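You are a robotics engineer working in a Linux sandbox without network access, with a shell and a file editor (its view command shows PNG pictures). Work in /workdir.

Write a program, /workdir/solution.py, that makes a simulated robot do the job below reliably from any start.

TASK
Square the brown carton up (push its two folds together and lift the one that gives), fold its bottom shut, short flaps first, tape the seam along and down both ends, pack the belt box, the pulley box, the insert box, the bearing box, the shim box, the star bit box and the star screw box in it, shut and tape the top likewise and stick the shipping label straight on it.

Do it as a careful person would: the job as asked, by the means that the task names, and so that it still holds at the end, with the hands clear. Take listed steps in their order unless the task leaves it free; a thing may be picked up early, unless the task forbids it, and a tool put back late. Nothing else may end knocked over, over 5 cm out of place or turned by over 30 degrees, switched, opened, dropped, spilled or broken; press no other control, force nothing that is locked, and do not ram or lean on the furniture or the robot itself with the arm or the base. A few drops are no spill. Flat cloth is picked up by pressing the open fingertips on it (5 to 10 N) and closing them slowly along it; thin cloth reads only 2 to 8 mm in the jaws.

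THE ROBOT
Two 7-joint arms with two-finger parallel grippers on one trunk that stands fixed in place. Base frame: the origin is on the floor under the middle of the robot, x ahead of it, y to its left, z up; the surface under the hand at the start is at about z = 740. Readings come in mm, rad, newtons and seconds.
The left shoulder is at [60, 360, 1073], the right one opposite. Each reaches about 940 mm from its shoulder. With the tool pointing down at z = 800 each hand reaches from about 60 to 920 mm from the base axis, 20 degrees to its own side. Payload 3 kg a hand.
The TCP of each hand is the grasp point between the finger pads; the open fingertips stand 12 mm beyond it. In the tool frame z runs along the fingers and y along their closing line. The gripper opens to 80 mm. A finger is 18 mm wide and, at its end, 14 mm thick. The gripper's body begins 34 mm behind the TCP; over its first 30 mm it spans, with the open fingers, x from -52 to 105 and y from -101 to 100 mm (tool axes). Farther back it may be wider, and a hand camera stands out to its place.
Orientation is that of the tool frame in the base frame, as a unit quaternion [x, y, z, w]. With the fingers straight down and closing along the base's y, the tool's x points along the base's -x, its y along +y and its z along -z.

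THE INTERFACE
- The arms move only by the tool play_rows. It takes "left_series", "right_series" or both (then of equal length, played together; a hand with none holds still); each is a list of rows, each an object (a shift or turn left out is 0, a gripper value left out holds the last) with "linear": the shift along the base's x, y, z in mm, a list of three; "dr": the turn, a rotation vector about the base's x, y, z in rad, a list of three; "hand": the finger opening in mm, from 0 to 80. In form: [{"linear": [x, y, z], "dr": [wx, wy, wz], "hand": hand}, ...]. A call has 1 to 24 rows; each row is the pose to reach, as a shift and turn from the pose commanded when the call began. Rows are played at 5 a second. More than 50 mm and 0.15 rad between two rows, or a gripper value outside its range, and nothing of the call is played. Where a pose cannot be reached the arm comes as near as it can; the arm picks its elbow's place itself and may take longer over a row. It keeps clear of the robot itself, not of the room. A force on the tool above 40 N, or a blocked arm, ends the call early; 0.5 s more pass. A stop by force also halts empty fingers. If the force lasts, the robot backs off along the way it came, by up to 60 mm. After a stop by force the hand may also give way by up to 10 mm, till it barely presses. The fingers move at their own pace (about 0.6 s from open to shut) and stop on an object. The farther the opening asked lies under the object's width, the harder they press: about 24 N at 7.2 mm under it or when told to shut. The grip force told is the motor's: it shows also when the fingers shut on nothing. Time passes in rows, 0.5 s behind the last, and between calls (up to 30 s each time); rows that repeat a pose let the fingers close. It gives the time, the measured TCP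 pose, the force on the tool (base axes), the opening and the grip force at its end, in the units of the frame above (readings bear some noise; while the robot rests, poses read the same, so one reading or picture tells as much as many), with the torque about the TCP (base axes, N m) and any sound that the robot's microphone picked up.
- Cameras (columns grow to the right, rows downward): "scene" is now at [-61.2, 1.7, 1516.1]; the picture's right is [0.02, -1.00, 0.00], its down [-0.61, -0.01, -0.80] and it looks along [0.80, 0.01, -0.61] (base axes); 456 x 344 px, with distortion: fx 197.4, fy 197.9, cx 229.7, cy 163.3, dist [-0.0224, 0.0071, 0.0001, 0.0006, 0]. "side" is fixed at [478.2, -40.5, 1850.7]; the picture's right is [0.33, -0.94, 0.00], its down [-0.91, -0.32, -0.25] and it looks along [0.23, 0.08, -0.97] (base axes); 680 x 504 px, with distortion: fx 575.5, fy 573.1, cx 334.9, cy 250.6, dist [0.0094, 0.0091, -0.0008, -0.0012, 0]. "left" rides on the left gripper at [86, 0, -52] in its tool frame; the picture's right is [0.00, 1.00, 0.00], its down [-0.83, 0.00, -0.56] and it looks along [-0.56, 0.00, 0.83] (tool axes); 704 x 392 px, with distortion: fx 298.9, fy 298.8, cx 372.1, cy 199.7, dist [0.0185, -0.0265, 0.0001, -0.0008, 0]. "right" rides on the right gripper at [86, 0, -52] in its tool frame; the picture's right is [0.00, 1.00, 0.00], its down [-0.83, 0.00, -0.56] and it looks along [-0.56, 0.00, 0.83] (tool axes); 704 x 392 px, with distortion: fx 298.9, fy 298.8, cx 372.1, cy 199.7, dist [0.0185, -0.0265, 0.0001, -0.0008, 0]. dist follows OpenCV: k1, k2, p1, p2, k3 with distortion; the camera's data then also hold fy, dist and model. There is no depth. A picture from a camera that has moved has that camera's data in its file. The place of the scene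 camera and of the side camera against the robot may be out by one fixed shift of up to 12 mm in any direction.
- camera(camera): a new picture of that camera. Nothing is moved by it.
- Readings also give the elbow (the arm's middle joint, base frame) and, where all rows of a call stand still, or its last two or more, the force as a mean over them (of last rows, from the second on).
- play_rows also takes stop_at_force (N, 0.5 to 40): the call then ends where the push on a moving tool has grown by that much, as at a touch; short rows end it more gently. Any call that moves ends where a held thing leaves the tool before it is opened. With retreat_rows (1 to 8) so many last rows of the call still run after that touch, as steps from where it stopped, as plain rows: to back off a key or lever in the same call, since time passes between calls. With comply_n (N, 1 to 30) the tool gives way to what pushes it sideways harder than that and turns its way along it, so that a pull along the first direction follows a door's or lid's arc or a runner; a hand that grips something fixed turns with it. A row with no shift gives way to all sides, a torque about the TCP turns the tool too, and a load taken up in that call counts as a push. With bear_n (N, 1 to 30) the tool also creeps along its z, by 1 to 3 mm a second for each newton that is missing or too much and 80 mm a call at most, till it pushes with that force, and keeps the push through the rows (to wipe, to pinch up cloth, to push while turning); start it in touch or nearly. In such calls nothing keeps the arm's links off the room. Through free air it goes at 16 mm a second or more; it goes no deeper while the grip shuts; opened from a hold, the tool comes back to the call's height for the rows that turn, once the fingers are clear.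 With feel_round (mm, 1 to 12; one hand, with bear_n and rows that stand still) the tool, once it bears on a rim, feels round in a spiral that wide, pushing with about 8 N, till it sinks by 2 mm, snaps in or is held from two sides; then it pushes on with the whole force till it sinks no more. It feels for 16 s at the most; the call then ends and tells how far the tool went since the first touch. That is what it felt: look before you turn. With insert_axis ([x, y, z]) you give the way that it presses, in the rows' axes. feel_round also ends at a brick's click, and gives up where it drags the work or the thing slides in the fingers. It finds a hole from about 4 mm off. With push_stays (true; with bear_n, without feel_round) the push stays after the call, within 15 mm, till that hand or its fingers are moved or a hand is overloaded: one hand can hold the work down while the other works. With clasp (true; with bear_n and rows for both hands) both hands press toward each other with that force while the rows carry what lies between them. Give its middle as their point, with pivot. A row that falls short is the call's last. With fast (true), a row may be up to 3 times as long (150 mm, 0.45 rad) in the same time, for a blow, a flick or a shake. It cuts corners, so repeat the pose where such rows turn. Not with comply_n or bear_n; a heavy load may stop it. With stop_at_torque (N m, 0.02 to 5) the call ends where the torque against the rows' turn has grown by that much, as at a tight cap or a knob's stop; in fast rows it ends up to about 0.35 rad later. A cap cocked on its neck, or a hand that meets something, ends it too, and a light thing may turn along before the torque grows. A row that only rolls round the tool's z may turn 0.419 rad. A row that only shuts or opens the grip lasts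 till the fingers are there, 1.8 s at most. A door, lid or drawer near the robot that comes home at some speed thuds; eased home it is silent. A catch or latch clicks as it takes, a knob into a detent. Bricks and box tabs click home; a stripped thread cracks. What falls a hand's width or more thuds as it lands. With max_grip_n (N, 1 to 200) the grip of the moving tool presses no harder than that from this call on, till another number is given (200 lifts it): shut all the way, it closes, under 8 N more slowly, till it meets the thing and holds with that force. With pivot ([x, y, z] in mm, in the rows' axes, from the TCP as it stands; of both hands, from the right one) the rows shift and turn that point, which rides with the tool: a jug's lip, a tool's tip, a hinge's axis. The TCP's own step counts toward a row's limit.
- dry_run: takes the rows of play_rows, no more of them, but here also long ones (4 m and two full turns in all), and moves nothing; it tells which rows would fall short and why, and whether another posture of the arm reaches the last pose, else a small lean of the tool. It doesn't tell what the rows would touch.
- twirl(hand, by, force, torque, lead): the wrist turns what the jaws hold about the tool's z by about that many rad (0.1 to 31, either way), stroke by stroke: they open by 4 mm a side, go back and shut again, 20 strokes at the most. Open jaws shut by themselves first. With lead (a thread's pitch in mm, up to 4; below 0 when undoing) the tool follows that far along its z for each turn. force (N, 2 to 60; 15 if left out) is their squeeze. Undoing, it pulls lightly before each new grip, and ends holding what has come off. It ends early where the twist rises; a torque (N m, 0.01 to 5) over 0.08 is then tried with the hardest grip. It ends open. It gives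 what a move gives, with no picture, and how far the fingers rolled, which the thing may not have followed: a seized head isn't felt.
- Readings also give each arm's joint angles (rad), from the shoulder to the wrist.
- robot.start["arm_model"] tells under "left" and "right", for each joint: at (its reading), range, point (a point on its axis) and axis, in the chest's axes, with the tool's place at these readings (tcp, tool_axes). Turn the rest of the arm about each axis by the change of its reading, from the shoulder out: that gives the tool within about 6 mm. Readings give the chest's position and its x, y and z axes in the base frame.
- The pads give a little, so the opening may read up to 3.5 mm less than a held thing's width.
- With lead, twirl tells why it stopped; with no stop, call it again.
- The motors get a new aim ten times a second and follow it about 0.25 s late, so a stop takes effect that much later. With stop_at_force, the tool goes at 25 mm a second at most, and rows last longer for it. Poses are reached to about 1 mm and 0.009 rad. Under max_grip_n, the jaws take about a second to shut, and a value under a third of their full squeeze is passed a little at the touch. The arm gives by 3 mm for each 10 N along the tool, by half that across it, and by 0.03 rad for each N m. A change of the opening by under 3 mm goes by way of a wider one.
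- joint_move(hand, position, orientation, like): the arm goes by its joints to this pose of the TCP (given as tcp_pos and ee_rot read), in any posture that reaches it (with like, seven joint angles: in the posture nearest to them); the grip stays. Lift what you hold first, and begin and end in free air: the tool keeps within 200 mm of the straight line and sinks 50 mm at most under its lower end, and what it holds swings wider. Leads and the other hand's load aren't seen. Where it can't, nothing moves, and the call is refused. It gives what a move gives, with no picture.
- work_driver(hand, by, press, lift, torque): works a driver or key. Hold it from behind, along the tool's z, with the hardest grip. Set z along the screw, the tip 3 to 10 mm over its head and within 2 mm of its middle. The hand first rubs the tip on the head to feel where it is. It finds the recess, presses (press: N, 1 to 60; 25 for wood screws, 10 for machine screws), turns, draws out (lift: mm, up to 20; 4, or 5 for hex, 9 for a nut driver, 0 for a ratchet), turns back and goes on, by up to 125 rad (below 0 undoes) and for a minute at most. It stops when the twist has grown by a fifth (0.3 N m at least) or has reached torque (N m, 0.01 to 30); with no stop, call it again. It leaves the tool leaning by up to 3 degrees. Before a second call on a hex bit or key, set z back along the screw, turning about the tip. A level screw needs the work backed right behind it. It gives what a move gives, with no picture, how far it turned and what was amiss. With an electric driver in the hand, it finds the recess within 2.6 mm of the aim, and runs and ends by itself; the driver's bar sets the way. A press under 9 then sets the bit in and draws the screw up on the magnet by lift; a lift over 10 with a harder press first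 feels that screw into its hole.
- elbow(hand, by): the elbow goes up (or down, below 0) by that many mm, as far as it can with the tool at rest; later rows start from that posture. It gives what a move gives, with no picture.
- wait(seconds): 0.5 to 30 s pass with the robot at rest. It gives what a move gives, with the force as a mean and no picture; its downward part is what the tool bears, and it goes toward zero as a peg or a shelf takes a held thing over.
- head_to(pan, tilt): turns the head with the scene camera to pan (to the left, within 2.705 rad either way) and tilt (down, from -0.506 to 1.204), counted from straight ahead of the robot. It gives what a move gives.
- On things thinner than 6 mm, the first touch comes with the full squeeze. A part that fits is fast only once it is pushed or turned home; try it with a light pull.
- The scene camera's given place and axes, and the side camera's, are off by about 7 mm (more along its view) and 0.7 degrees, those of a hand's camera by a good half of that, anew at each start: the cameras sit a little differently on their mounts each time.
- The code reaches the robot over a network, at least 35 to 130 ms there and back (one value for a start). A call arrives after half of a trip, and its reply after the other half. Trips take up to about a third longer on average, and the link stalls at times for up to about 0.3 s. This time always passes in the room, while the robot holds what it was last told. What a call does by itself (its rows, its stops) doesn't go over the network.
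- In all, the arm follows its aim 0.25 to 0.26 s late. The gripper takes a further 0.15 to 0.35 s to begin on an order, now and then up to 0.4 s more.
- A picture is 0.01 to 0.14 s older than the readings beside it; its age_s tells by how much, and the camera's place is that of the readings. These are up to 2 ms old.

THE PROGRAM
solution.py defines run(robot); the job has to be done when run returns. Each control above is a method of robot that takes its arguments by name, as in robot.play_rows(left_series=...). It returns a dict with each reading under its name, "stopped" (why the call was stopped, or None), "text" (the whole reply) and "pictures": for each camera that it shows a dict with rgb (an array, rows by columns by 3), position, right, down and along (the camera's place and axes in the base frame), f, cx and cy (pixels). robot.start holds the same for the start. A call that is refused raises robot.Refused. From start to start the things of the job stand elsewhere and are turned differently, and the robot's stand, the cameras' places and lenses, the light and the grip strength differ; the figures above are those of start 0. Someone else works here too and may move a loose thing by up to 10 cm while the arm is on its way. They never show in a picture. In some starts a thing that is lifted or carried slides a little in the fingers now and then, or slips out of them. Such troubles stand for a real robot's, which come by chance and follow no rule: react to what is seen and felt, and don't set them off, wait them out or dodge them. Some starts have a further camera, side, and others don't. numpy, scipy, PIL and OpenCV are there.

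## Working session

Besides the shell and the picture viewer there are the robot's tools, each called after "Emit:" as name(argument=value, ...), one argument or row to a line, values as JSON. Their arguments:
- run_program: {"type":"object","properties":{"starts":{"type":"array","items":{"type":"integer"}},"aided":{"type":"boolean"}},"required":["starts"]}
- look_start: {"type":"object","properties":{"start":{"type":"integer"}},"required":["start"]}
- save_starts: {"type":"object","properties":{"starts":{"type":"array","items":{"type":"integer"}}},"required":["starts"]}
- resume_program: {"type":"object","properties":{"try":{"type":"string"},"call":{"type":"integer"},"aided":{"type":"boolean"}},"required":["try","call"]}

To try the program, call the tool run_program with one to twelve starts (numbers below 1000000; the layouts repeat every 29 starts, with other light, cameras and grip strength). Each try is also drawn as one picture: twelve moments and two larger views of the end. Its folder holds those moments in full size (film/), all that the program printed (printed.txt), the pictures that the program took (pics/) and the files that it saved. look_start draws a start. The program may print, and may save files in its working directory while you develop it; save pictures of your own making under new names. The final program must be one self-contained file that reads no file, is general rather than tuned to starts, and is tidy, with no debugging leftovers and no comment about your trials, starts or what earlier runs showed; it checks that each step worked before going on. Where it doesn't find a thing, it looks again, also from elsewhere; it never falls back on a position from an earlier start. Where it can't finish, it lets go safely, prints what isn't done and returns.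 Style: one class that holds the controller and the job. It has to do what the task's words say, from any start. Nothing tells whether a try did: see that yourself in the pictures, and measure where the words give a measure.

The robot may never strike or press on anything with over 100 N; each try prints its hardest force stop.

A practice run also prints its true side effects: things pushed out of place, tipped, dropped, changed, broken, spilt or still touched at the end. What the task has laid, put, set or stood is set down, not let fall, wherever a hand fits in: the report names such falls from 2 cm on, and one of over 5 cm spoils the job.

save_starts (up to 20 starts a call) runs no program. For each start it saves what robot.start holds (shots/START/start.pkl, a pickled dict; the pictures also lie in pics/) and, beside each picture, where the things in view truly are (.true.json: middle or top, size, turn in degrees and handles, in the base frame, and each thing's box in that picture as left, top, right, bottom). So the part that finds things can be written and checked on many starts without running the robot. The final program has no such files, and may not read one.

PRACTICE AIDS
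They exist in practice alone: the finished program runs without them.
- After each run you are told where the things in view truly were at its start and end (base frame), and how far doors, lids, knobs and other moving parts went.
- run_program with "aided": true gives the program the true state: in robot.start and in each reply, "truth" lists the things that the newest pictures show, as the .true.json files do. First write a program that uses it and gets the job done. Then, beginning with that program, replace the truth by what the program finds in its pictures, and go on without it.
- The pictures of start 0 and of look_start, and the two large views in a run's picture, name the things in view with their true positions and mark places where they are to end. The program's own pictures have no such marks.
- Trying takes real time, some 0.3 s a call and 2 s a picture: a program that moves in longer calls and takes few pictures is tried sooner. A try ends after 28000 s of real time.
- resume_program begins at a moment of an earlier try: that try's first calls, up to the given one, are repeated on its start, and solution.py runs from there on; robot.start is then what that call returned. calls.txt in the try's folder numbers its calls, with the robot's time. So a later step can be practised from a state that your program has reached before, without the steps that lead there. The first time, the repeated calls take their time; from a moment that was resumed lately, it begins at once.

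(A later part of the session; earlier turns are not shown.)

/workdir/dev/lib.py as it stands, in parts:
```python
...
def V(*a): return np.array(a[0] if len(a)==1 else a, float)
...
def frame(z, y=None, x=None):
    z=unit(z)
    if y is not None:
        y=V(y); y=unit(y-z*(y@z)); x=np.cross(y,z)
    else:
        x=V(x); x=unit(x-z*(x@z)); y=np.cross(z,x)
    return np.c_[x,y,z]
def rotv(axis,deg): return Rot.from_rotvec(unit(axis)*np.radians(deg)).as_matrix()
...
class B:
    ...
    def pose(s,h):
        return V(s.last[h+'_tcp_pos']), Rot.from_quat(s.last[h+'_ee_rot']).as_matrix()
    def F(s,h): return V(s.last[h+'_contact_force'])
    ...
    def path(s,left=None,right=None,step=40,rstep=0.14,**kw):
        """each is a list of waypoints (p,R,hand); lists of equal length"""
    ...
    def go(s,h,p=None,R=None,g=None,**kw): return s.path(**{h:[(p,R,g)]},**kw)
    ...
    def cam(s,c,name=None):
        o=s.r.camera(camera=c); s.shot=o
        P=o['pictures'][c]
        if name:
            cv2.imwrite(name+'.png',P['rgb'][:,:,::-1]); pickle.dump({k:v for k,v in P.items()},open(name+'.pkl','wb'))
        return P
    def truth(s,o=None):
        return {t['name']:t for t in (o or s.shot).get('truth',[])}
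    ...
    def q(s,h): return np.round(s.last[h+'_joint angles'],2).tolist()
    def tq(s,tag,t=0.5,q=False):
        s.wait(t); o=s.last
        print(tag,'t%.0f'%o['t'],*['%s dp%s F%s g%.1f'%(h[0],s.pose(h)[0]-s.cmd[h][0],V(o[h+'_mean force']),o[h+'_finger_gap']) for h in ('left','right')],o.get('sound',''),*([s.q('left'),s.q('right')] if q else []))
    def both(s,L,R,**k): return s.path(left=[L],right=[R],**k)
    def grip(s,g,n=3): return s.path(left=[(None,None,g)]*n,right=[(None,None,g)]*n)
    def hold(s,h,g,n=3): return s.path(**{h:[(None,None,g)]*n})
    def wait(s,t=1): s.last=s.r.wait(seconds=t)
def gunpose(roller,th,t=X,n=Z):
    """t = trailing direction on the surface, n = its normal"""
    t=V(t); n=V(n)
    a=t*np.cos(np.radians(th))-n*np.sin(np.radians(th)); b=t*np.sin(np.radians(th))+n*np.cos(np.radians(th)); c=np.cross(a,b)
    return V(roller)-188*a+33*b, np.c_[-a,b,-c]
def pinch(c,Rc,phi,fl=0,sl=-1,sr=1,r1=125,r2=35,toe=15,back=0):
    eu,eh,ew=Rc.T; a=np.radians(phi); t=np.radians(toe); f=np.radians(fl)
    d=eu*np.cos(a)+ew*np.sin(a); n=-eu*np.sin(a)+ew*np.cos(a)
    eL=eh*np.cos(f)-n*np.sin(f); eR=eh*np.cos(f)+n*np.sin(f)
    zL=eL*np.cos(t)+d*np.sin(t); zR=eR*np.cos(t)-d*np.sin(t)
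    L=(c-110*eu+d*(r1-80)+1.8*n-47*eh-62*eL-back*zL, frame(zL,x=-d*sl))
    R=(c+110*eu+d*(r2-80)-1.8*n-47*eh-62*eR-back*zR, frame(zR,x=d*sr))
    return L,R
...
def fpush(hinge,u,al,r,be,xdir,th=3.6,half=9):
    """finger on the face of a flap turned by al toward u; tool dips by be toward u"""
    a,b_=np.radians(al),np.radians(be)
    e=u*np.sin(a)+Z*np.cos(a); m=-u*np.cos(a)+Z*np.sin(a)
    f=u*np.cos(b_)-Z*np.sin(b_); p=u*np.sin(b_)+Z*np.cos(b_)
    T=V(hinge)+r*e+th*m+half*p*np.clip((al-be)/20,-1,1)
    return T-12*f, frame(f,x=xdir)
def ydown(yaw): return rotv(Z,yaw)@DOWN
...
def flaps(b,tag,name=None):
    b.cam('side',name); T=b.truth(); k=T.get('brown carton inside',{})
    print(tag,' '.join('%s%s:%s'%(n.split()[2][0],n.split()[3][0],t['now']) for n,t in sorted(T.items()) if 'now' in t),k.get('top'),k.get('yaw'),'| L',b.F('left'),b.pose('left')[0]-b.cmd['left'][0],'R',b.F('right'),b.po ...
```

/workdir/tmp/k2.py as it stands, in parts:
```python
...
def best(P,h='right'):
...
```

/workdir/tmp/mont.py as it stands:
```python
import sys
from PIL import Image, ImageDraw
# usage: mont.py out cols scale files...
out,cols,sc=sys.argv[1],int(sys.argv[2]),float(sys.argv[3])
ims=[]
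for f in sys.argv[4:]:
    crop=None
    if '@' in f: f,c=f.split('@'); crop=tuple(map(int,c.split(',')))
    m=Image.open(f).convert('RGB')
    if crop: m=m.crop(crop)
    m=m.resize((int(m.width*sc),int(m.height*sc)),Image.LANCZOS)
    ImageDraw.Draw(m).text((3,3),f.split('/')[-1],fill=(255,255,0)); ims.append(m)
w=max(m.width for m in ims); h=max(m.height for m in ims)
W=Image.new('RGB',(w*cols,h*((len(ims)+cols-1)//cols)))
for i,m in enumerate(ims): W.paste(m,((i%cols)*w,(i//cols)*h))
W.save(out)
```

```bash
cd /workdir; for f in e3 e9 e10 e12 e14 e15; do echo "== $f"; cat dev/$f.py; done; ls dev
```

```text
== e3
def run(robot):
    b=B(robot)
    RL=rotv(Z,-90)@DOWN; RR=rotv(Z,90)@DOWN
    b.path(left=[((725,200,850),RL,0),((725,200,775),RL,0)],right=[((725,-100,850),RR,0),((725,-100,775),RR,0)]); b.rep()
    for h in ('left','right'):
        b.go(h,b.cmd[h][0]-Z*25,stop_at_force=5,step=3); b.rep(h)
    for h in ('left','right'):
        b.go(h,b.cmd[h][0]-Z*2); b.rep(h)
    d=V(-120,-45,0)
    b.path(left=[(b.cmd['left'][0]+d,)],right=[(b.cmd['right'][0]+d,)],step=15); b.rep('dragged')
    b.path(left=[(b.cmd['left'][0]+Z*40,)],right=[(b.cmd['right'][0]+Z*40,)])
    b.path(left=[((605,220,800),),((605,220,755),)],right=[((605,-210,800),),((605,-210,755),)],step=20); b.rep()
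    T=b.tr('carton',name='a')
    b.cam('left','l0'); b.cam('right','r0')
    b.go('left',(605,203,755),step=4); b.rep()
    b.go('right',(605,-180,755),stop_at_force=5,step=3); b.rep()
    p=b.cmd['right'][0]
    c=p+Y*160
    for a in (3,6,10,15,20,30,40,50):
        ar=np.radians(a)
        b.go('right',c+V(0,-160*np.cos(ar)+1.5,160*np.sin(ar)),step=5); b.rep(a)
        if a in (6,20,50): b.tr('wall',name='s%d'%a); b.cam('left','l%d'%a); b.cam('right','r%d'%a)
== e9
def run(robot):
    b=B(robot); R0=np.c_[-Y,X,Z]; phi=16.6
    c=V(606,85-80*np.cos(np.radians(phi)),743.6+80*np.sin(np.radians(phi)))
    L,R=pinch(c,R0,phi,back=50)
    b.both(((450,300,980),None,18),((450,-300,980),None,18))
    b.jm('left',L[0]+V(-10,60,80),L[1],like=[1.16,0.79,-0.19,2.53,-2.37,1.67,-1.08]); b.tq('jl',q=True)
    b.jm('right',R[0]+V(-10,-60,80),R[1],like=[0.96,0.75,-0.05,2.5,-2.48,1.56,1.38]); b.tq('jr',q=True)
    b.both(L,R); b.tq('pre',q=True)
    b.both(*pinch(c,R0,phi),stop_at_force=4); b.tq('in',q=True)
    b.grip(0); b.tq('grip')
    def to(c,ph,fl,**k): return b.both(*pinch(V(c),R0,ph,fl),step=25,rstep=0.1,**k)
    for ph,z,fl in ((25,790,0),(40,820,5),(60,845,10),(90,850,10),(110,850,5),(137,850,0)): to((606,20,z),ph,fl)
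    b.tq('135',q=True); b.tr('left wall')
    to((636,20,850),110,5); to((666,20,840),88,5); to((666,20,815),88,5,stop_at_force=3); b.tq('down',q=True); b.tr('carton')
    b.grip(24)
    b.both(*[(b.cmd[h][0]-b.cmd[h][1][:,2]*45,None) for h in ('left','right')],step=15)
    b.both(*[(b.cmd[h][0]+V(-60,s*100,100),None) for h,s in (('left',1),('right',-1))]); b.tq('away',q=True)
    b.tr('carton',name='s0'); b.cam('scene','c0')
== e10
def run(robot):
    b=B(robot); R0=np.c_[-Y,X,Z]
    def to(c,R,ph,fl,**k): return b.both(*pinch(V(c),R,ph,fl),step=25,rstep=0.07,**k)
    b.wait(20)
    to((606,20,850),R0,110,5); to((606,20,860),R0,90,2)
    for a in (15,30,45,60,75,90): to((606+a*0.6,20,860+a*0.5),rotv(Y,a)@R0,90,2); print(a,b.q('left'),b.q('right'))
    R1=rotv(Y,90)@R0
    to((660,20,880),R1,90,2)
    to((660,20,860),R1,90,2,stop_at_force=3); b.tq('down'); b.tr('carton')
    b.grip(30)
    b.both(*[(b.cmd[h][0]+V(0,0,60),None) for h in ('left','right')],step=15)
    b.both(*[(b.cmd[h][0]+V(0,s*100,30),None) for h,s in (('left',1),('right',-1))])
    b.tr('carton',name='s0'); b.cam('scene','sc')
== e12
def run(robot):
    b=B(robot); R0=np.c_[-Y,X,Z]; R1=rotv(Y,90)@R0
    def to(c,R,ph,fl,**k): return b.both(*pinch(V(c),R,ph,fl),step=25,rstep=0.07,**k)
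    R2=rotv(Z,40)@R1
    to((645,20,900),rotv(Z,20)@R1,90,2); to((632,14,890),R2,90,2); print(b.q('left'),b.q('right'))
    to((632,14,880),R2,90,2); to((632,14,860),R2,90,2,stop_at_force=3)
    b.grip(30)
    b.both(*[(b.cmd[h][0]+V(0,0,70),None) for h in ('left','right')],step=15)
    b.both(((600,250,1090),ydown(-140),0),((600,-250,1090),ydown(100),0))
    b.go('right',None,ydown(40))
    T=b.tr('carton',name='s0'); k=T['brown carton inside']; print(k,T['brown carton left wall'])
    c,t,s=cpose(b); top=921.5
    def flare(al,r=62): return fpush(c+80*s+top*Z,s,al,r,90,s,th=0),fpush(c-80*s+top*Z,-s,al,r,90,-s,th=0)
    L,R=flare(-8)
    L=(L[0]+s*0,L[1])
    b.both((L[0]+Z*80+s*40,L[1]),(R[0]+Z*80-s*40,R[1])); b.both((L[0]+Z*40,L[1]),(R[0]+Z*40,R[1])); b.tq('pre',q=True)
    b.both(L,R,stop_at_force=4)
    for al in (0,15,30,45): b.both(*flare(al),step=8); flaps(b,'fl%d'%al)
    b.both(*flare(10)); L,R=flare(0)
    b.both((L[0]+Z*60,L[1]),(R[0]+Z*60,R[1])); flaps(b,'rel','s1')
    b.both((c-150*t+1060*Z+V(0,60,0),rotv(Z,-50)@DOWN),(c+150*t+1060*Z+V(-40,-60,0),ydown(130)))
    c,t,s=cpose(b)
    def short(al,r=62,be=68): return fpush(c-110*t+(top-3.5)*Z,t,al,r,be,-t),fpush(c+110*t+(top-3.5)*Z,-t,al,r,be,t)
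    L,R=short(-15)
    b.both((L[0]+Z*60,L[1]),(R[0]+Z*60,R[1])); b.both(L,R); b.tq('pre',q=True)
    for al in (0,15,30,45,60,72): b.both(*short(al,r=60),step=8); flaps(b,'sh%d'%al)
    b.cam('scene','sc')
    b.both(*short(45)); b.both(*short(20)); L,R=short(10); b.both((L[0]+Z*60,L[1]),(R[0]+Z*60,R[1])); flaps(b,'rel','s2')
    b.both(((560,300,1090),None),((680,-150,1090),ydown(40)))
    c,t,s=cpose(b)
== e14
def run(robot):
    b=B(robot); c,t,s=cpose(b); top=921.5
    b.both((c-150*t+1060*Z+V(0,60,0),rotv(Z,-50)@DOWN),(c+150*t+1060*Z+V(-40,-60,0),ydown(130)))
    def short(al,r=58,be=66): return fpush(c-110*t+(top-3.5)*Z,t,al,r,be,-t),fpush(c+110*t+(top-3.5)*Z,-t,al,r,be,t)
    L,R=short(15)
    b.both((L[0]+Z*60,L[1]),(R[0]+Z*60,R[1])); b.both(L,R)
    for al in (30,45,60,75,90,100): b.both(*short(al),step=8); flaps(b,'sh%d'%al) if al>70 else 0
    b.wait(10)
    for al in (80,60,40): b.both(*short(al))
    L,R=short(30); b.both((L[0]+Z*70,L[1]),(R[0]+Z*70,R[1])); flaps(b,'rel')
    c,t,s=cpose(b)
    p=c-50*s
    b.both((c+1080*Z+V(0,280,0),ydown(-140)),(p+1050*Z,ydown(40),80))
    b.go('right',p+(top+75)*Z)
    for z in (55,40,25,12,8): b.go('right',p+(top+z)*Z,step=8); flaps(b,'z%d'%z)
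    def lng(sg,al,r=42,be=58): return fpush(c+sg*80*s+top*Z,-sg*s,al,r,be,sg*s)
    L=lng(1,-35,55); b.go('left',L[0]+Z*70,L[1]); b.go('left',*L); b.tq('pre',q=True)
    for al,r in ((-20,52),(0,50),(20,48),(40,46),(60,44),(75,42),(88,42)): b.go('left',*lng(1,al,r),step=8); flaps(b,'lg%d'%al)
    b.cam('scene','sc0')
    b.go('left',*lng(1,75,42))
    b.go('right',p+(top+120)*Z); flaps(b,'up')
    R=lng(-1,-35,55); b.go('right',R[0]+Z*70,R[1],0); b.go('right',*R)
    for al,r in ((-20,52),(0,50),(20,48),(40,46),(60,44),(75,42)): b.go('right',*lng(-1,al,r),step=8); flaps(b,'rg%d'%al)
    b.both(lng(1,95,40),lng(-1,95,40),step=8); flaps(b,'both'); b.wait(10)
    for al in (70,45,25): b.both(lng(1,al),lng(-1,al))
    b.both(*[(b.cmd[h][0]+V(0,sg*60,100),None) for h,sg in (('left',1),('right',-1))]); flaps(b,'rel','s1')
== e15
def run(robot):
    b=B(robot); top=921.5; c=V(650,10.5,0); t=rotv(Z,-49)@X; s=np.cross(Z,t)
    p=b.cmd['right'][0]*V(1,1,0); b.go('right',b.cmd['right'][0]-Z*2)
    def lng(sg,al,r=42,be=58): return fpush(c+sg*80*s+top*Z,-sg*s,al,r,be,sg*s)
    L=lng(1,-35,62,82); b.go('left',L[0]+Z*60,L[1]); b.go('left',*L); b.tq('pre',q=True)
    A=((-20,60,80),(0,58,75),(20,54,70),(40,50,64),(60,46,60),(75,43,58),(88,42,58))
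    for a in A: b.go('left',*lng(1,*a),step=8); flaps(b,'lg%d'%a[0])
    b.cam('scene','sc0')
    b.go('left',*lng(1,75,42))
    b.go('right',p+(top+120)*Z); flaps(b,'up')
    R=lng(-1,-35,62,80); b.go('right',R[0]+Z*70,R[1],0); b.go('right',*R)
    for a in A[:-1]: b.go('right',*lng(-1,*a),step=8); flaps(b,'rg%d'%a[0])
    b.both(lng(1,95,40),lng(-1,95,40),step=8); flaps(b,'both'); b.wait(10)
    for al in (70,45,25): b.both(lng(1,al,42,65),lng(-1,al,42,65))
    b.both(*[(b.cmd[h][0]+V(-20,sg*60,100),None) for h,sg in (('left',1),('right',-1))]); flaps(b,'rel','s1')
e1.py
e10.py
e11.py
e12.py
e13.py
e14.py
e15.py
e16.py
e17.py
e18.py
e2.py
e3.py
e4.py
e5.py
e6.py
e7.py
e8.py
e9.py
kin.py
lib.py
mk.sh
vis.py
```

```bash
cd /workdir; cat > dev/job.py <<'E'
def sind(a): return np.sin(np.radians(a))
def cosd(a): return np.cos(np.radians(a))
class J(B):
    TZ=740
    def setc(b,c,yaw):
        b.c=V(c[0],c[1],0); b.yaw=yaw; b.t=rotv(Z,yaw)@X; b.s=np.cross(Z,b.t)
    def locate(b,name=None):
        b.cam('side',name); T=b.truth(); k=T.get('brown carton inside')
        if k is None: b.cam('scene'); k=b.truth().get('brown carton inside')
        if k is None: print('   not seen'); return
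        b.setc(k['top'],(k['yaw']+100)%180-100); print('   c',k['top'],k['yaw'])
    def at(b,u,s,z): return b.c+u*b.t+s*b.s+z*Z
    def home(b):
        b.both(((560,300,1100),ydown(-60)),((600,-280,1100),ydown(60)))
    def flare(b,top):
        c,t,s=b.c,b.t,b.s
        def P(al,r=62): return fpush(c+80*s+top*Z,s,al,r,90,s,th=0),fpush(c-80*s+top*Z,-s,al,r,90,-s,th=0)
        L,R=P(-8)
        b.both((L[0]+Z*80+s*40,L[1],0),(R[0]+Z*80-s*40,R[1],0)); b.both((L[0]+Z*40,L[1]),(R[0]+Z*40,R[1]))
        b.both(L,R,stop_at_force=4)
        W=[P(al) for al in (0,15,30,45,30,10,0)]
        b.path(left=[w[0] for w in W],right=[w[1] for w in W],step=8)
        L,R=P(0); b.both((L[0]+Z*60,L[1]),(R[0]+Z*60,R[1])); flaps(b,'flared')
    def shorts(b,top):
        c,t,s=b.c,b.t,b.s
        def P(al,r=58):
            be=np.interp(al,(-15,100),(94,70))
            return fpush(c-110*t+(top-3.5)*Z,t,al,r,be,-t),fpush(c+110*t+(top-3.5)*Z,-t,al,r,be,t)
        L,R=P(-15)
        b.both((b.at(-110,120,top+140),ydown(b.yaw-45)),(b.at(90,-120,top+140),ydown(b.yaw+135)))
        b.both((L[0]+Z*60,L[1]),(R[0]+Z*60,R[1])); b.both(L,R); b.tq('pre',q=True)
        W=[P(al) for al in (0,15,30,45,60,75,90,100)]
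        b.path(left=[w[0] for w in W],right=[w[1] for w in W],step=8); flaps(b,'short'); b.wait(10)
        W=[P(al) for al in (80,60,40,30)]
        b.path(left=[w[0] for w in W],right=[w[1] for w in W],step=15)
        L,R=P(30); b.both((L[0]+Z*70,L[1]),(R[0]+Z*70,R[1])); flaps(b,'rel')
    def longs(b,top):
        c,t,s=b.c,b.t,b.s; p=c-50*s
        b.both((b.at(0,260,top+150),ydown(b.yaw-90)),(p+(top+130)*Z,ydown(b.yaw+90),80))
        b.go('right',p+(top+70)*Z); b.go('right',p+(top+6)*Z,step=8); flaps(b,'pressed')
        def lng(sg,al,r=42,be=58): return fpush(c+sg*80*s+top*Z,-sg*s,al,r,be,sg*s)
        L=lng(1,-35,62,82); b.go('left',L[0]+Z*60,L[1]); b.go('left',*L)
        A=((-20,60,80),(0,58,75),(20,54,70),(40,50,64),(60,46,60),(75,43,58),(88,42,58))
        b.path(left=[lng(1,*a) for a in A],step=8); flaps(b,'long1')
        b.go('left',*lng(1,75,42))
        b.go('right',p+(top+120)*Z)
        R=lng(-1,-35,62,80); b.go('right',R[0]+Z*70,R[1],0); b.go('right',*R)
        b.path(right=[lng(-1,*a) for a in A[:-1]],step=8)
        b.both(lng(1,95,40),lng(-1,95,40),step=8); flaps(b,'both'); b.wait(10)
        for al in (70,45,25): b.both(lng(1,al,42,65),lng(-1,al,42,65))
        b.both(*[(b.cmd[h][0]+V(-20,sg*60,100),None) for h,sg in (('left',1),('right',-1))]); flaps(b,'rel')
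    def get_gun(b):
        G=ydown(2)
        b.go('right',(695,-260.5,1000),G,70); b.go('right',(695,-260.5,768),G); b.hold('right',0); b.go('right',(695,-260.5,1020),G)
    def put_gun(b):
        G=ydown(2)
        b.go('right',(660,-280,1060),ydown(b.yaw)); b.go('right',(695,-260.5,900),G); b.go('right',(695,-260.5,785)); b.go('right',(695,-260.5,765),stop_at_force=4,step=4)
        b.hold('right',60); b.go('right',(695,-260.5,1000))
    def gq(b,tag):
        t,s=b.t,b.s
        b.wait(0.6); o=b.last; F=V(o['right_mean force'])+4.1*Z; FL=V(o['left_mean force']); d=b.pose('right')[0]-b.cmd['right'][0]
        print(tag,'dp',V(d@t,d@s,d[2]),'F',V(F@t,F@s,F[2]),'Ts %.2f'%(V(o['right_torque'])@s),'FL',V(FL@t,FL@s,FL[2]),b.q('right')[3:])
    def gp(b,u,z,th): return gunpose(b.at(u,0,b.top+z),th,b.t)
    def tape1(b,top):
        c,t,s=b.c,b.t,b.s; b.top=top; gp=b.gp
        f=t*sind(30)-Z*cosd(30); RL=frame(f,x=-t)
        tip=lambda z,u=-20:b.at(u,0,top+z+4.5)-12*f
        b.go('left',tip(100),RL,80); b.go('left',tip(45)); b.go('left',tip(-5),step=8); flaps(b,'held')
        b.go('right',(690,-280,top+150),ydown(b.yaw-40))
        b.go('right',*gp(165,40,85)); b.go('right',*gp(140,-45,105)); b.gq('pre')
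        b.go('right',*gp(120,-45,105),step=4); b.gq('wall')
        b.path(right=[gp(*a) for a in ((120,-20,105),(120,0,105),(120,8,103),(118,15,100),(112,19,100),(105,18,97),(98,12,95),(85,10,90),(55,10,90))],step=5); b.gq('top')
        b.go('left',tip(25)); b.go('left',tip(50,-60)+100*s)
        f2=-s*sind(35)-Z*cosd(35); R2=frame(f2,x=s)
        b.go('left',b.at(10,120,top+50),R2,0); b.go('left',b.at(10,56,top+20)-12*f2); b.go('left',b.at(10,56,top+5-5)-12*f2,step=5); b.gq('L')
    def tape2(b):
        gp=b.gp
        b.path(right=[gp(*a) for a in ((-20,10,85),(-100,11,70))],step=10); b.gq('end')
        for a in ((-112,12,55),(-120,8,42),(-124,0,32),(-122,-10,30),(-121,-25,30),(-121,-45,30)): b.go('right',*gp(*a),step=4,rstep=0.06); b.gq(str(a))
    def cut(b):
        gp=b.gp
        for th in (38,44,50,56,62,68): b.go('right',*gp(-121,-45,th),step=8,rstep=0.06); b.gq('th%d'%th)
        b.go('right',*gp(-135,-45,62),step=4); b.gq('away')
        b.go('right',*gp(-170,-45,62),step=8); b.gq('away')
E
cat > dev/e19.py <<'E'
def run(robot):
    b=J(robot); R0=np.c_[-Y,X,Z]; R1=rotv(Y,90)@R0
    def to(c,R,ph,fl,**k): return b.both(*pinch(V(c),R,ph,fl),step=25,rstep=0.07,**k)
    R2=rotv(Z,72)@R1
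    to((645,10,900),rotv(Z,30)@R1,90,2); to((651,-21,890),R2,90,2); print(b.q('left'),b.q('right'))
    to((651,-21,880),R2,90,2); to((651,-21,860),R2,90,2,stop_at_force=3)
    b.grip(30)
    b.both(*[(b.cmd[h][0]+V(-10,0,60),None) for h in ('left','right')],step=15)
    b.both(((600,250,1080),ydown(-108),0),((600,-250,1080),ydown(72),0))
    b.locate('s0'); b.flare(921.5); b.locate(); b.shorts(921.5); b.locate(); b.longs(921.5); b.locate('s1')
    b.get_gun(); b.tape1(925); flaps(b,'t1','s2'); b.tape2(); flaps(b,'t2','s3'); b.cam('scene','c3'); b.cut(); flaps(b,'cut','s4'); b.cam('scene','c4')
E
cat > dev/mk.sh <<'E'
#!/bin/bash
cd /workdir; cat dev/lib.py dev/job.py "$@" > solution.py
E
dev/mk.sh dev/e19.py
```

```text
(no output)
```

Emit:
resume_program(
  try="023_start5",
  call=64,
  aided=true,
)

```text
start 5: the program crashed; ended at 117 s after 2 calls; force stops 0; side effects: pk carton left bottom is still touched; pk carton right bottom is still touched; picture: runs/033_start5/film.png
truly, at the start (base frame, mm): brown carton middle [725.0, 130.0, 742.0], turned -90.0 degrees; belt box middle [710.0, 320.0, 754.0], turned -92.0 degrees; brown carton inside top [680.0, 130.0, 823.0], turned -90.0 degrees; pulley box middle [800.0, 310.0, 755.0], turned -86.0 degrees; insert box middle [625.0, 315.0, 751.0], turned -87.0 degrees; bearing box middle [640.0, 415.0, 754.0], turned -95.0 degrees; shim box middle [885.0, 340.0, 750.0], turned -88.0 degrees; star bit box middle [805.0, 415.0, 750.0], turned -94.0 degrees; star screw box middle [725.0, 420.0, 751.0], turned -84.0 degrees; shipping label middle [845.0, -380.0, 815.0], turned -90.0 degrees; brown carton back bottom flap middle [634.0, -30.0, 751.0], turned to 0.0 degrees (shut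 90.0, open 0.0); brown carton back wall middle [725.0, -30.0, 751.0], turned to 178.0 degrees (shut 90.0, open 0.0); brown carton front bottom flap middle [634.0, 130.0, 742.0], turned to 0.0 degrees (shut 90.0, open 0.0); brown carton left bottom flap middle [638.0, 160.0, 748.0], turned to 0.0 degrees (shut 90.0, open 0.0); brown carton left wall middle [725.0, 160.0, 748.0], turned to 2.0 degrees (shut 90.0, open 0.0); red tape gun middle [744.0, -241.0, 769.0], turned 2.0 degrees
truly, at the end (base frame, mm): brown carton middle [625.0, -91.0, 879.0], turned -19.0 degrees; belt box middle [710.0, 320.0, 754.0], turned -92.0 degrees; brown carton inside top [650.0, -16.0, 928.0], turned -19.0 degrees; pulley box middle [800.0, 310.0, 755.0], turned -86.0 degrees; insert box middle [625.0, 315.0, 751.0], turned -87.0 degrees; bearing box middle [640.0, 415.0, 754.0], turned -95.0 degrees; shim box middle [885.0, 340.0, 750.0], turned -88.0 degrees; star bit box middle [805.0, 415.0, 750.0], turned -94.0 degrees; star screw box middle [725.0, 420.0, 751.0], turned -84.0 degrees; shipping label middle [845.0, -380.0, 815.0], turned -90.0 degrees; brown carton left bottom flap middle [543.0, 19.0, 968.0], turned to 0.7 degrees (shut 90.0, open 0.0); brown carton right bottom flap middle [756.0, -55.0, 974.0], turned to -2.4 degrees (shut 90.0, open 0.0); brown carton back bottom flap middle [675.0, 59.0, 980.0], turned to -0.1 degrees (shut 90.0, open 0.0); brown carton left wall middle [547.0, 23.0, 881.0], turned to 89.4 degrees (shut 90.0, open 0.0); brown carton front bottom flap middle [621.0, -95.0, 970.0], turned to -0.2 degrees (shut 90.0, open 0.0); brown carton right wall middle [758.0, -50.0, 887.0], turned to 89.4 degrees (shut 90.0, open 0.0)
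truly, parts that move: brown carton back bottom flap turns from 90 (shut) to 0 (open) degrees: 0 at the start, -0.1 to 0 on the way, -0.1 at the end; brown carton back wall turns from 90 (shut) to 0 (open) degrees: 178 at the start, 178 to 178 on the way, 178 at the end; brown carton front bottom flap turns from 90 (shut) to 0 (open) degrees: 0 at the start, -0.2 to 0 on the way, -0.2 at the end; brown carton left bottom flap turns from 90 (shut) to 0 (open) degrees: 0 at the start, -2.1 to 0.7 on the way, 0.7 at the end; brown carton left wall turns from 90 (shut) to 0 (open) degrees: 2 at the start, 2 to 91.2 on the way, 89.4 at the end; brown carton right bottom flap turns from 90 (shut) to 0 (open) degrees: -2.9 at the start, -3.1 to -2.4 on the way, -2.4 at the end; brown carton right wall turns from 90 (shut) to 0 (open) degrees: 91.1 at the start, 89.4 to 91.2 on the way, 89.4 at the end
  TXT ['right hand out of reach, approached as far as the arm can: row 11 (row 11: joint 7 at its end (1 is at the shoulder); short by 4.0 mm and 0.035 rad)']
[0.61, 0.21, 0.01, 1.99, -0.32, 1.03, -1.1] [-0.09, 1.16, 1.23, 0.9, -1.16, 1.83, -3.64]
reach
```

```bash
cd /workdir; cat > tmp/k3.py <<'E'
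exec(open('tmp/k2.py').read().split("if __name__")[0])
for gam,c in ((55,V(660,-10,0)),(60,V(660,-10,0)),(65,V(660,-10,0)),(70,V(660,-10,0))):
    for psi,flip in ((0,0),(-8,0),(-14,0)):
      for top in (925,852):
        P=path(c,gam,top,psi,flip,105)
        m,tr=best(P)
        print(gam,c[:2],psi,flip,top,'%.2f'%m,*([tr[0],tr[8],tr[-3]] if m>0 else []),flush=True)
E
time python3 tmp/k3.py
```

```text
55 [660. -10.] 0 0 925 -1.00
55 [660. -10.] 0 0 852 -1.00
55 [660. -10.] -8 0 925 0.07 [-0.09  0.7   0.3   1.55  2.12  0.98  0.87] [-0.8   0.85  1.44  1.99  2.32  0.51 -0.18] [-0.59  1.66  1.44  2.23  2.79  0.58 -2.43]
55 [660. -10.] -8 0 852 0.20 [-0.28  0.9   0.56  1.5   1.99  0.92  0.72] [-0.76  1.04  1.37  2.    2.26  0.54 -0.33] [-0.49  1.37  1.25  2.24  2.57  0.77 -1.98]
55 [660. -10.] -14 0 925 0.25 [-0.31  0.8   0.59  1.55  2.08  0.95  0.72] [-0.82  1.08  1.51  1.99  2.25  0.5  -0.33] [-0.56  1.39  1.41  2.23  2.57  0.59 -1.98]
55 [660. -10.] -14 0 852 0.39 [-0.08  0.86  0.27  1.53  2.22  1.14  0.72] [-0.69  0.86  1.21  2.05  2.24  0.81 -0.18] [-0.42  1.16  1.17  2.24  2.42  0.84 -1.68]
60 [660. -10.] 0 0 925 -1.00
60 [660. -10.] 0 0 852 0.08 [0.11 0.85 0.05 1.41 2.   1.05 1.02] [-0.71  0.83  1.3   1.99  2.15  0.47 -0.03] [-0.61  1.56  1.3   2.3   2.7   0.69 -2.28]
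60 [660. -10.] -8 0 925 0.20 [ 0.16  0.74 -0.03  1.46  2.16  1.13  1.02] [-0.81  0.89  1.46  1.98  2.12  0.47 -0.03] [-0.62  1.32  1.42  2.31  2.64  0.6  -1.98]
60 [660. -10.] -8 0 852 0.32 [-0.08  0.9   0.3   1.41  2.01  1.05  0.87] [-0.69  0.83  1.23  2.02  2.13  0.68 -0.03] [-0.53  1.28  1.24  2.29  2.46  0.73 -1.83]
60 [660. -10.] -14 0 925 0.39 [-0.11  0.8   0.35  1.45  2.08  1.07  0.87] [-0.8   0.89  1.41  2.01  2.1   0.63 -0.03] [-0.6   1.18  1.39  2.3   2.42  0.62 -1.68]
60 [660. -10.] -14 0 852 0.50 [-0.37  1.08  0.75  1.39  1.81  0.91  0.72] [-0.66  0.82  1.16  2.04  2.12  0.85 -0.03] [-0.45  1.07  1.16  2.3   2.31  0.85 -1.53]
65 [660. -10.] 0 0 925 0.11 [-0.08  0.83  0.35  1.3   1.7   0.94  1.17] [-0.79  0.81  1.47  1.96  1.89  0.36  0.27] [-0.66  1.06  1.43  2.41  2.74  0.67 -1.83]
65 [660. -10.] 0 0 852 0.21 [ 0.37  0.95 -0.34  1.3   2.16  1.25  1.17] [-0.72  0.89  1.33  1.98  1.93  0.44  0.12] [-0.66  1.47  1.29  2.34  2.61  0.6  -2.13]
65 [660. -10.] -8 0 925 0.35 [-0.24  0.92  0.6   1.32  1.72  0.9   1.02] [-0.74  0.63  1.28  2.01  2.02  0.7   0.27] [-0.67  1.13  1.42  2.37  2.48  0.6  -1.68]
65 [660. -10.] -8 0 852 0.46 [ 0.16  0.94 -0.03  1.3   2.11  1.21  1.02] [-0.68  0.8   1.2   2.01  1.98  0.72  0.12] [-0.59  1.21  1.25  2.34  2.33  0.68 -1.68]
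65 [660. -10.] -14 0 925 0.54 [0.12 0.84 0.03 1.35 2.15 1.21 1.02] [-0.8   0.9   1.41  1.99  1.94  0.64  0.12] [-0.67  1.17  1.42  2.35  2.27  0.57 -1.53]
65 [660. -10.] -14 0 852 0.64 [-0.17  1.04  0.48  1.28  1.88  1.07  0.87] [-0.61  0.75  1.08  2.02  2.02  0.92  0.12] [-0.48  0.97  1.14  2.35  2.19  0.87 -1.38]
70 [660. -10.] 0 0 925 0.28 [ 0.36  0.91 -0.34  1.19  2.04  1.26  1.32] [-0.52  0.38  0.99  2.    1.92  0.8   0.57] [-0.73  0.88  1.45  2.47  2.56  0.68 -1.53]
70 [660. -10.] 0 0 852 0.36 [ 0.54  1.12 -0.67  1.18  2.35  1.42  1.32] [-0.4   0.49  0.84  2.01  1.95  0.85  0.42] [-0.68  1.26  1.29  2.4   2.46  0.6  -1.83]
70 [660. -10.] -8 0 925 0.52 [0.13 0.9  0.04 1.21 1.96 1.18 1.17] [-0.66  0.55  1.15  2.    1.92  0.83  0.42] [-0.75  1.13  1.45  2.42  2.31  0.53 -1.53]
70 [660. -10.] -8 0 852 0.54 [ 0.36  1.06 -0.35  1.18  2.26  1.36  1.17] [-0.62  0.73  1.1   2.    1.88  0.82  0.27] [-0.65  1.18  1.26  2.39  2.18  0.64 -1.53]
70 [660. -10.] -14 0 925 0.53 [ 0.34  0.94 -0.29  1.24  2.28  1.35  1.17] [-0.79  0.89  1.38  1.98  1.79  0.68  0.27] [-0.75  1.19  1.45  2.4   2.09  0.5  -1.38]
70 [660. -10.] -14 0 852 0.59 [0.07 1.06 0.14 1.16 2.02 1.24 1.02] [-0.47  0.63  0.88  2.    1.98  1.07  0.27] [-0.5   0.87  1.11  2.41  2.06  0.92 -1.23]
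real	0m6.802s
user	0m6.902s
sys	0m0.060s
```

```bash
cd /workdir; python3 - <<'E'
s=open('dev/job.py').read()
s=s.replace("""        G=ydown(2)
        b.go('right',(695""","""        G=ydown(2)@rotv(Y,10)
        b.go('right',(695""").replace("""        G=ydown(2)
        b.go('right',(660""","""        G=ydown(2)@rotv(Y,10)
        b.go('right',(660""").replace("def gp(b,u,z,th): return gunpose(b.at(u,0,b.top+z),th,b.t)","""def gp(b,u,z,th):
        p,R=gunpose(b.at(u,0,b.top+z),th,b.t); return p,R@rotv(Y,10)""")
open('dev/job.py','w').write(s)
s=open('dev/e19.py').read()
s=s.replace('rotv(Z,72)','rotv(Z,66)').replace('651,-21','653,-21').replace('ydown(-108)','ydown(-114)').replace('ydown(72)','ydown(66)')
open('dev/e19.py','w').write(s)
E
python3 -c "
import sys; sys.path.insert(0,'dev')
from lib import *
print((ydown(2)@rotv(Y,10)).round(2).tolist())"; dev/mk.sh dev/e19.py
```

```text
[[-0.98, -0.03, -0.17], [-0.03, 1.0, -0.01], [0.17, 0.0, -0.98]]
```

Emit:
resume_program(
  try="023_start5",
  call=64,
  aided=true,
)

```text
start 5: the program ran to its end; ended at 289 s after 106 calls; force stops 0; side effects: pk carton back bottom is still touched; pk gun is still touched; picture: runs/034_start5/film.png
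truly, at the start (base frame, mm): brown carton middle [725.0, 130.0, 742.0], turned -90.0 degrees; belt box middle [710.0, 320.0, 754.0], turned -92.0 degrees; brown carton inside top [680.0, 130.0, 823.0], turned -90.0 degrees; pulley box middle [800.0, 310.0, 755.0], turned -86.0 degrees; insert box middle [625.0, 315.0, 751.0], turned -87.0 degrees; bearing box middle [640.0, 415.0, 754.0], turned -95.0 degrees; shim box middle [885.0, 340.0, 750.0], turned -88.0 degrees; star bit box middle [805.0, 415.0, 750.0], turned -94.0 degrees; star screw box middle [725.0, 420.0, 751.0], turned -84.0 degrees; shipping label middle [845.0, -380.0, 815.0], turned -90.0 degrees; brown carton back bottom flap middle [634.0, -30.0, 751.0], turned to 0.0 degrees (shut 90.0, open 0.0); brown carton back wall middle [725.0, -30.0, 751.0], turned to 178.0 degrees (shut 90.0, open 0.0); brown carton front bottom flap middle [634.0, 130.0, 742.0], turned to 0.0 degrees (shut 90.0, open 0.0); brown carton left bottom flap middle [638.0, 160.0, 748.0], turned to 0.0 degrees (shut 90.0, open 0.0); brown carton left wall middle [725.0, 160.0, 748.0], turned to 2.0 degrees (shut 90.0, open 0.0); red tape gun middle [744.0, -241.0, 769.0], turned 2.0 degrees
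truly, at the end (base frame, mm): brown carton middle [637.0, -99.0, 871.0], turned -22.0 degrees; belt box middle [710.0, 320.0, 754.0], turned -92.0 degrees; brown carton inside top [668.0, -23.0, 916.0], turned -22.0 degrees; pulley box middle [800.0, 310.0, 755.0], turned -86.0 degrees; insert box middle [625.0, 315.0, 751.0], turned -87.0 degrees; bearing box middle [640.0, 415.0, 754.0], turned -95.0 degrees; shim box middle [885.0, 340.0, 750.0], turned -88.0 degrees; star bit box middle [805.0, 415.0, 750.0], turned -94.0 degrees; star screw box middle [725.0, 420.0, 751.0], turned -84.0 degrees; shipping label middle [845.0, -380.0, 815.0], turned -90.0 degrees; brown carton back bottom flap middle [684.0, 15.0, 922.0], turned to 90.1 degrees (shut 90.0, open 0.0); brown carton back wall middle [700.0, 53.0, 871.0], turned to 90.1 degrees (shut 90.0, open 0.0); red tape gun middle [489.0, 54.0, 1023.0], turned -23.0 degrees; brown carton right bottom flap middle [734.0, -50.0, 918.0], turned to 89.8 degrees (shut 90.0, open 0.0); brown carton left bottom flap middle [603.0, 4.0, 918.0], turned to 89.8 degrees (shut 90.0, open 0.0); brown carton front bottom flap middle [653.0, -61.0, 922.0], turned to 90.1 degrees (shut 90.0, open 0.0)
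truly, parts that move: brown carton back bottom flap turns from 90 (shut) to 0 (open) degrees: 0 at the start, -24.7 to 90.3 on the way, 90.1 at the end; brown carton back wall turns from 90 (shut) to 0 (open) degrees: 178 at the start, 88.9 to 178 on the way, 90.1 at the end; brown carton front bottom flap turns from 90 (shut) to 0 (open) degrees: 0 at the start, -16.8 to 90.3 on the way, 90.1 at the end; brown carton left bottom flap turns from 90 (shut) to 0 (open) degrees: 0 at the start, -2.1 to 94.7 on the way, 89.8 at the end; brown carton left wall turns from 90 (shut) to 0 (open) degrees: 2 at the start, 2 to 91.8 on the way, 89.9 at the end; brown carton right bottom flap turns from 90 (shut) to 0 (open) degrees: -2.9 at the start, -3.1 to 94.2 on the way, 89.8 at the end; brown carton right wall turns from 90 (shut) to 0 (open) degrees: 91.1 at the start, 89.3 to 91.8 on the way, 89.7 at the end; brown carton front top flap turns from 90 (shut) to 0 (open) degrees: 1.4 at the start, 1.4 to 1.4 on the way, 1.4 at the end
. -0.  0.] Ts 0.02 FL [-2.4  0.4 10.3] [1.25, 1.27, 0.7, 1.09]
  TXT ['heard: rip']
wall dp [ 1.5 -0.1  0.6] F [ 5.3 -0.2 -0.3] Ts -0.98 FL [-2.4  0.1 10.4] [1.36, 1.28, 0.66, 1.0]
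  TXT ['heard: rip, rip']
  TXT ['heard: rip, rip']
top dp [-2.2  0.5  6.7] F [ 1.8  0.1 16. ] Ts 0.26 FL [ 0.8 -0.1  3.9] [1.76, 1.53, 0.53, 0.57]
L dp [-2.9  0.5  6.6] F [ 1.1  0.2 15.7] Ts 0.41 FL [-0.9 -0.8  7.8] [1.76, 1.54, 0.53, 0.58]
t1 bb:90.3 bw:90.1 fb:90.3 lb:90.0 rb:90.0 [666.0, -23.0, 916.0] -23.0 | L [-1.6 -0.2  7.6] [0.1 0.3 3.7] R [ 1.1  0.8 12.4] [-2.5  1.6  6.6] 
  TXT ['heard: rip, rip, rip, rip']
end dp [-1.5  1.5  4.4] F [ 1.4  0.6 16.5] Ts -0.75 FL [-1.2 -0.8  7.7] [2.23, 2.13, 0.53, -0.34]
(-112, 12, 55) dp [-1.5  1.3  1.6] F [ 0.4 -0.1  7.5] Ts -0.62 FL [-1.4 -0.3  8.3] [2.35, 2.26, 0.64, -0.64]
(-120, 8, 42) dp [-1.7  1.3  1.2] F [-1.4 -0.   2. ] Ts 0.23 FL [-0.4 -0.3  8.3] [2.42, 2.34, 0.72, -0.87]
  TXT ['heard: rip']
(-124, 0, 32) dp [-3.6  0.8  0.4] F [-1.5  0.1  0.4] Ts 0.48 FL [ 0.8 -0.2  8. ] [2.48, 2.38, 0.82, -1.06]
(-122, -10, 30) dp [-3.6  0.7  0.6] F [-3.8  0.5  0.2] Ts 0.76 FL [ 2.3 -0.3  7.7] [2.48, 2.38, 0.85, -1.1]
  TXT ['heard: rip']
(-121, -25, 30) dp [-3.3  0.4  0. ] F [-4.9  0.2  0.4] Ts 0.90 FL [ 3.3 -0.2  7.7] [2.48, 2.36, 0.87, -1.11]
  TXT ['heard: rip']
(-121, -45, 30) dp [-3.5  1.  -0.2] F [-4.2  0.1  0.1] Ts 0.87 FL [ 3.2 -0.5  7.8] [2.47, 2.35, 0.9, -1.15]
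t2 bb:90.2 bw:90.1 fb:90.2 lb:89.9 rb:89.9 [668.0, -23.0, 916.0] -23.0 | L [ 2.1 -1.4  7.5] [1.6 0.4 4. ] R [-3.9  2.7 -3.7] [-2.8  2.3 -0.2] 
th38 dp [-2.9  0.8  1.2] F [-3.4 -0.3  0.3] Ts 0.79 FL [ 3.3 -0.3  7.2] [2.46, 2.32, 0.87, -0.99]
th44 dp [-2.1 -0.5  1.4] F [-3.  -0.  -0.5] Ts 0.79 FL [ 2.5 -0.1  7.7] [2.44, 2.3, 0.83, -0.88]
  TXT ['heard: snap']
th50 dp [-2.7  1.1  0.9] F [-4.6 -0.1  0.6] Ts 0.89 FL [ 3.1 -0.2  7.3] [2.41, 2.28, 0.79, -0.77]
th56 dp [-3.8  0.4  0.3] F [-4.1 -0.2 -0.2] Ts 0.90 FL [3.1 0.1 7.4] [2.38, 2.25, 0.76, -0.65]
th62 dp [-4.7  2.2  1.8] F [-7.7  0.1  4.5] Ts 1.02 FL [ 4.1 -0.1  7.3] [2.35, 2.23, 0.73, -0.53]
th68 dp [-6.5  3.4  4.1] F [-10.4  -0.8  10.1] Ts 1.18 FL [4.4 0.3 7. ] [2.31, 2.21, 0.69, -0.43]
away dp [-1.8  1.   0.9] F [-0.2 -0.  -0.1] Ts 0.22 FL [ 2.1 -0.1  8. ] [2.37, 2.27, 0.74, -0.59]
away dp [-2.5  1.3  0.6] F [-0.3  0.1 -0. ] Ts 0.20 FL [ 2.3 -0.1  7.8] [2.43, 2.36, 0.76, -0.67]
cut bb:90.1 bw:90.1 fb:90.1 lb:89.8 rb:89.8 [668.0, -23.0, 916.0] -22.0 | L [ 0.5 -1.   8.2] [1.4 0.6 4. ] R [-0.3  0.1 -3.5] [-1.8  2.2  0.6]
```

```bash
cd /workdir; head -30 runs/034_start5/printed.txt; python3 tmp/mont.py tmp/m.png 2 2.5 runs/034_start5/s4.png@180,160,460,400 runs/034_start5/c4.png@120,100,340,300 runs/034_start5/s3.png@180,160,460,400 runs/034_start5/s1.png@180,160,460,400; tail -2 runs/034_start5/calls.txt
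```

```text
[0.59, 0.2, -0.0, 2.01, -0.33, 0.98, -1.2] [-0.03, 0.98, 0.85, 0.96, -0.79, 1.7, -3.64]
   c [660.0, -13.0, 916.0] -25.0
flared bb:-16.7 bw:89.7 fb:-16.7 lb:-1.3 rb:-1.4 rw:90.3 [659.0, -12.0, 916.0] -24.0 | L [ 0.6 -0.3 -0.2] [-1.6 -1.3  1.3] R [ 0.4 -0.1 -0.6] [-1.1  1.9 -0.1] 
   c [659.0, -12.0, 916.0] -24.0
pre t143 l dp[0.7 1.4 0. ] F[0.  0.2 0.2] g0.0 r dp[-1.  -0.8  1. ] F[ 0.2 -0.3  0.1] g0.1  [0.07, 0.22, 0.53, 2.03, -0.11, 0.99, 0.25] [-0.03, 1.01, 0.83, 0.98, -0.74, 1.37, -2.07]
short bb:-24.6 bw:90.4 lb:94.6 lw:89.6 rb:94.1 rw:89.6 [660.0, -12.0, 916.0] -24.0 | L [0.5 2.1 5.3] [-0.8 -0.5  4. ] R [ 0.2 -1.8  6.5] [-1.6  1.8  4.1] 
rel bb:-16.8 fb:-16.8 lb:55.9 lw:89.4 rb:55.5 rw:89.4 [660.0, -12.0, 916.0] -24.0 | L [-0.2  0.4  0.1] [-1.2  0.6  0.3] R [-0.9 -0.1  1.1] [-2.1 -0.1  0.8] 
   c [660.0, -12.0, 916.0] -24.0
pressed bw:90.7 fb:-16.8 lb:93.5 lw:89.3 rb:92.9 rw:89.3 [668.0, -14.0, 916.0] -23.0 | L [-0.3 -0.7 -0.6] [1.  1.3 1.5] R [-1.1  0.3  5.3] [-1.8  3.3  1.2] 
long1 bb:79.6 bw:90.6 fb:-16.8 lb:94.1 lw:89.4 rb:93.2 [665.0, -21.0, 916.0] -23.0 | L [1.9 4.3 6.5] [1.  1.4 3.6] R [-2.1 -2.2  4.6] [-2.   1.8  0.7] 
both bb:87.0 bw:90.3 fb:87.6 lb:89.6 lw:89.7 rb:89.6 [669.0, -16.0, 916.0] -24.0 | L [ 2.4 -1.4  6.7] [ 0.7 -0.3  4.3] R [ 0.8 -2.8  5.9] [-1.   1.4  4.1] 
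rel bb:50.2 bw:90.3 fb:50.4 lb:87.3 lw:89.7 rb:87.3 [665.0, -23.0, 916.0] -23.0 | L [-0.3  0.4  0.5] [1.3 1.2 1.3] R [-0.7  0.2  0.3] [ 2.2  0.3 -1. ] 
   c [665.0, -23.0, 916.0] -23.0
held bb:84.9 fb:84.0 lb:89.4 lw:89.9 rb:89.4 [666.0, -23.0, 916.0] -23.0 | L [-1.5 -0.3 10.9] [ 0.  -0.8  7.7] R [-0.4 -0.1 -5. ] [0.1 0.9 1.8] 
pre dp [ 1.6  2.3 -2.6] F [ 0. -0.  0.] Ts 0.02 FL [-2.4  0.4 10.3] [1.25, 1.27, 0.7, 1.09]
  TXT ['heard: rip']
wall dp [ 1.5 -0.1  0.6] F [ 5.3 -0.2 -0.3] Ts -0.98 FL [-2.4  0.1 10.4] [1.36, 1.28, 0.66, 1.0]
  TXT ['heard: rip, rip']
  TXT ['heard: rip, rip']
top dp [-2.2  0.5  6.7] F [ 1.8  0.1 16. ] Ts 0.26 FL [ 0.8 -0.1  3.9] [1.76, 1.53, 0.53, 0.57]
L dp [-2.9  0.5  6.6] F [ 1.1  0.2 15.7] Ts 0.41 FL [-0.9 -0.8  7.8] [1.76, 1.54, 0.53, 0.58]
t1 bb:90.3 bw:90.1 fb:90.3 lb:90.0 rb:90.0 [666.0, -23.0, 916.0] -23.0 | L [-1.6 -0.2  7.6] [0.1 0.3 3.7] R [ 1.1  0.8 12.4] [-2.5  1.6  6.6] 
  TXT ['heard: rip, rip, rip, rip']
end dp [-1.5  1.5  4.4] F [ 1.4  0.6 16.5] Ts -0.75 FL [-1.2 -0.8  7.7] [2.23, 2.13, 0.53, -0.34]
(-112, 12, 55) dp [-1.5  1.3  1.6] F [ 0.4 -0.1  7.5] Ts -0.62 FL [-1.4 -0.3  8.3] [2.35, 2.26, 0.64, -0.64]
(-120, 8, 42) dp [-1.7  1.3  1.2] F [-1.4 -0.   2. ] Ts 0.23 FL [-0.4 -0.3  8.3] [2.42, 2.34, 0.72, -0.87]
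  TXT ['heard: rip']
(-124, 0, 32) dp [-3.6  0.8  0.4] F [-1.5  0.1  0.4] Ts 0.48 FL [ 0.8 -0.2  8. ] [2.48, 2.38, 0.82, -1.06]
(-122, -10, 30) dp [-3.6  0.7  0.6] F [-3.8  0.5  0.2] Ts 0.76 FL [ 2.3 -0.3  7.7] [2.48, 2.38, 0.85, -1.1]
  TXT ['heard: rip']
169 289.1 s camera
170 289.1 s camera
```

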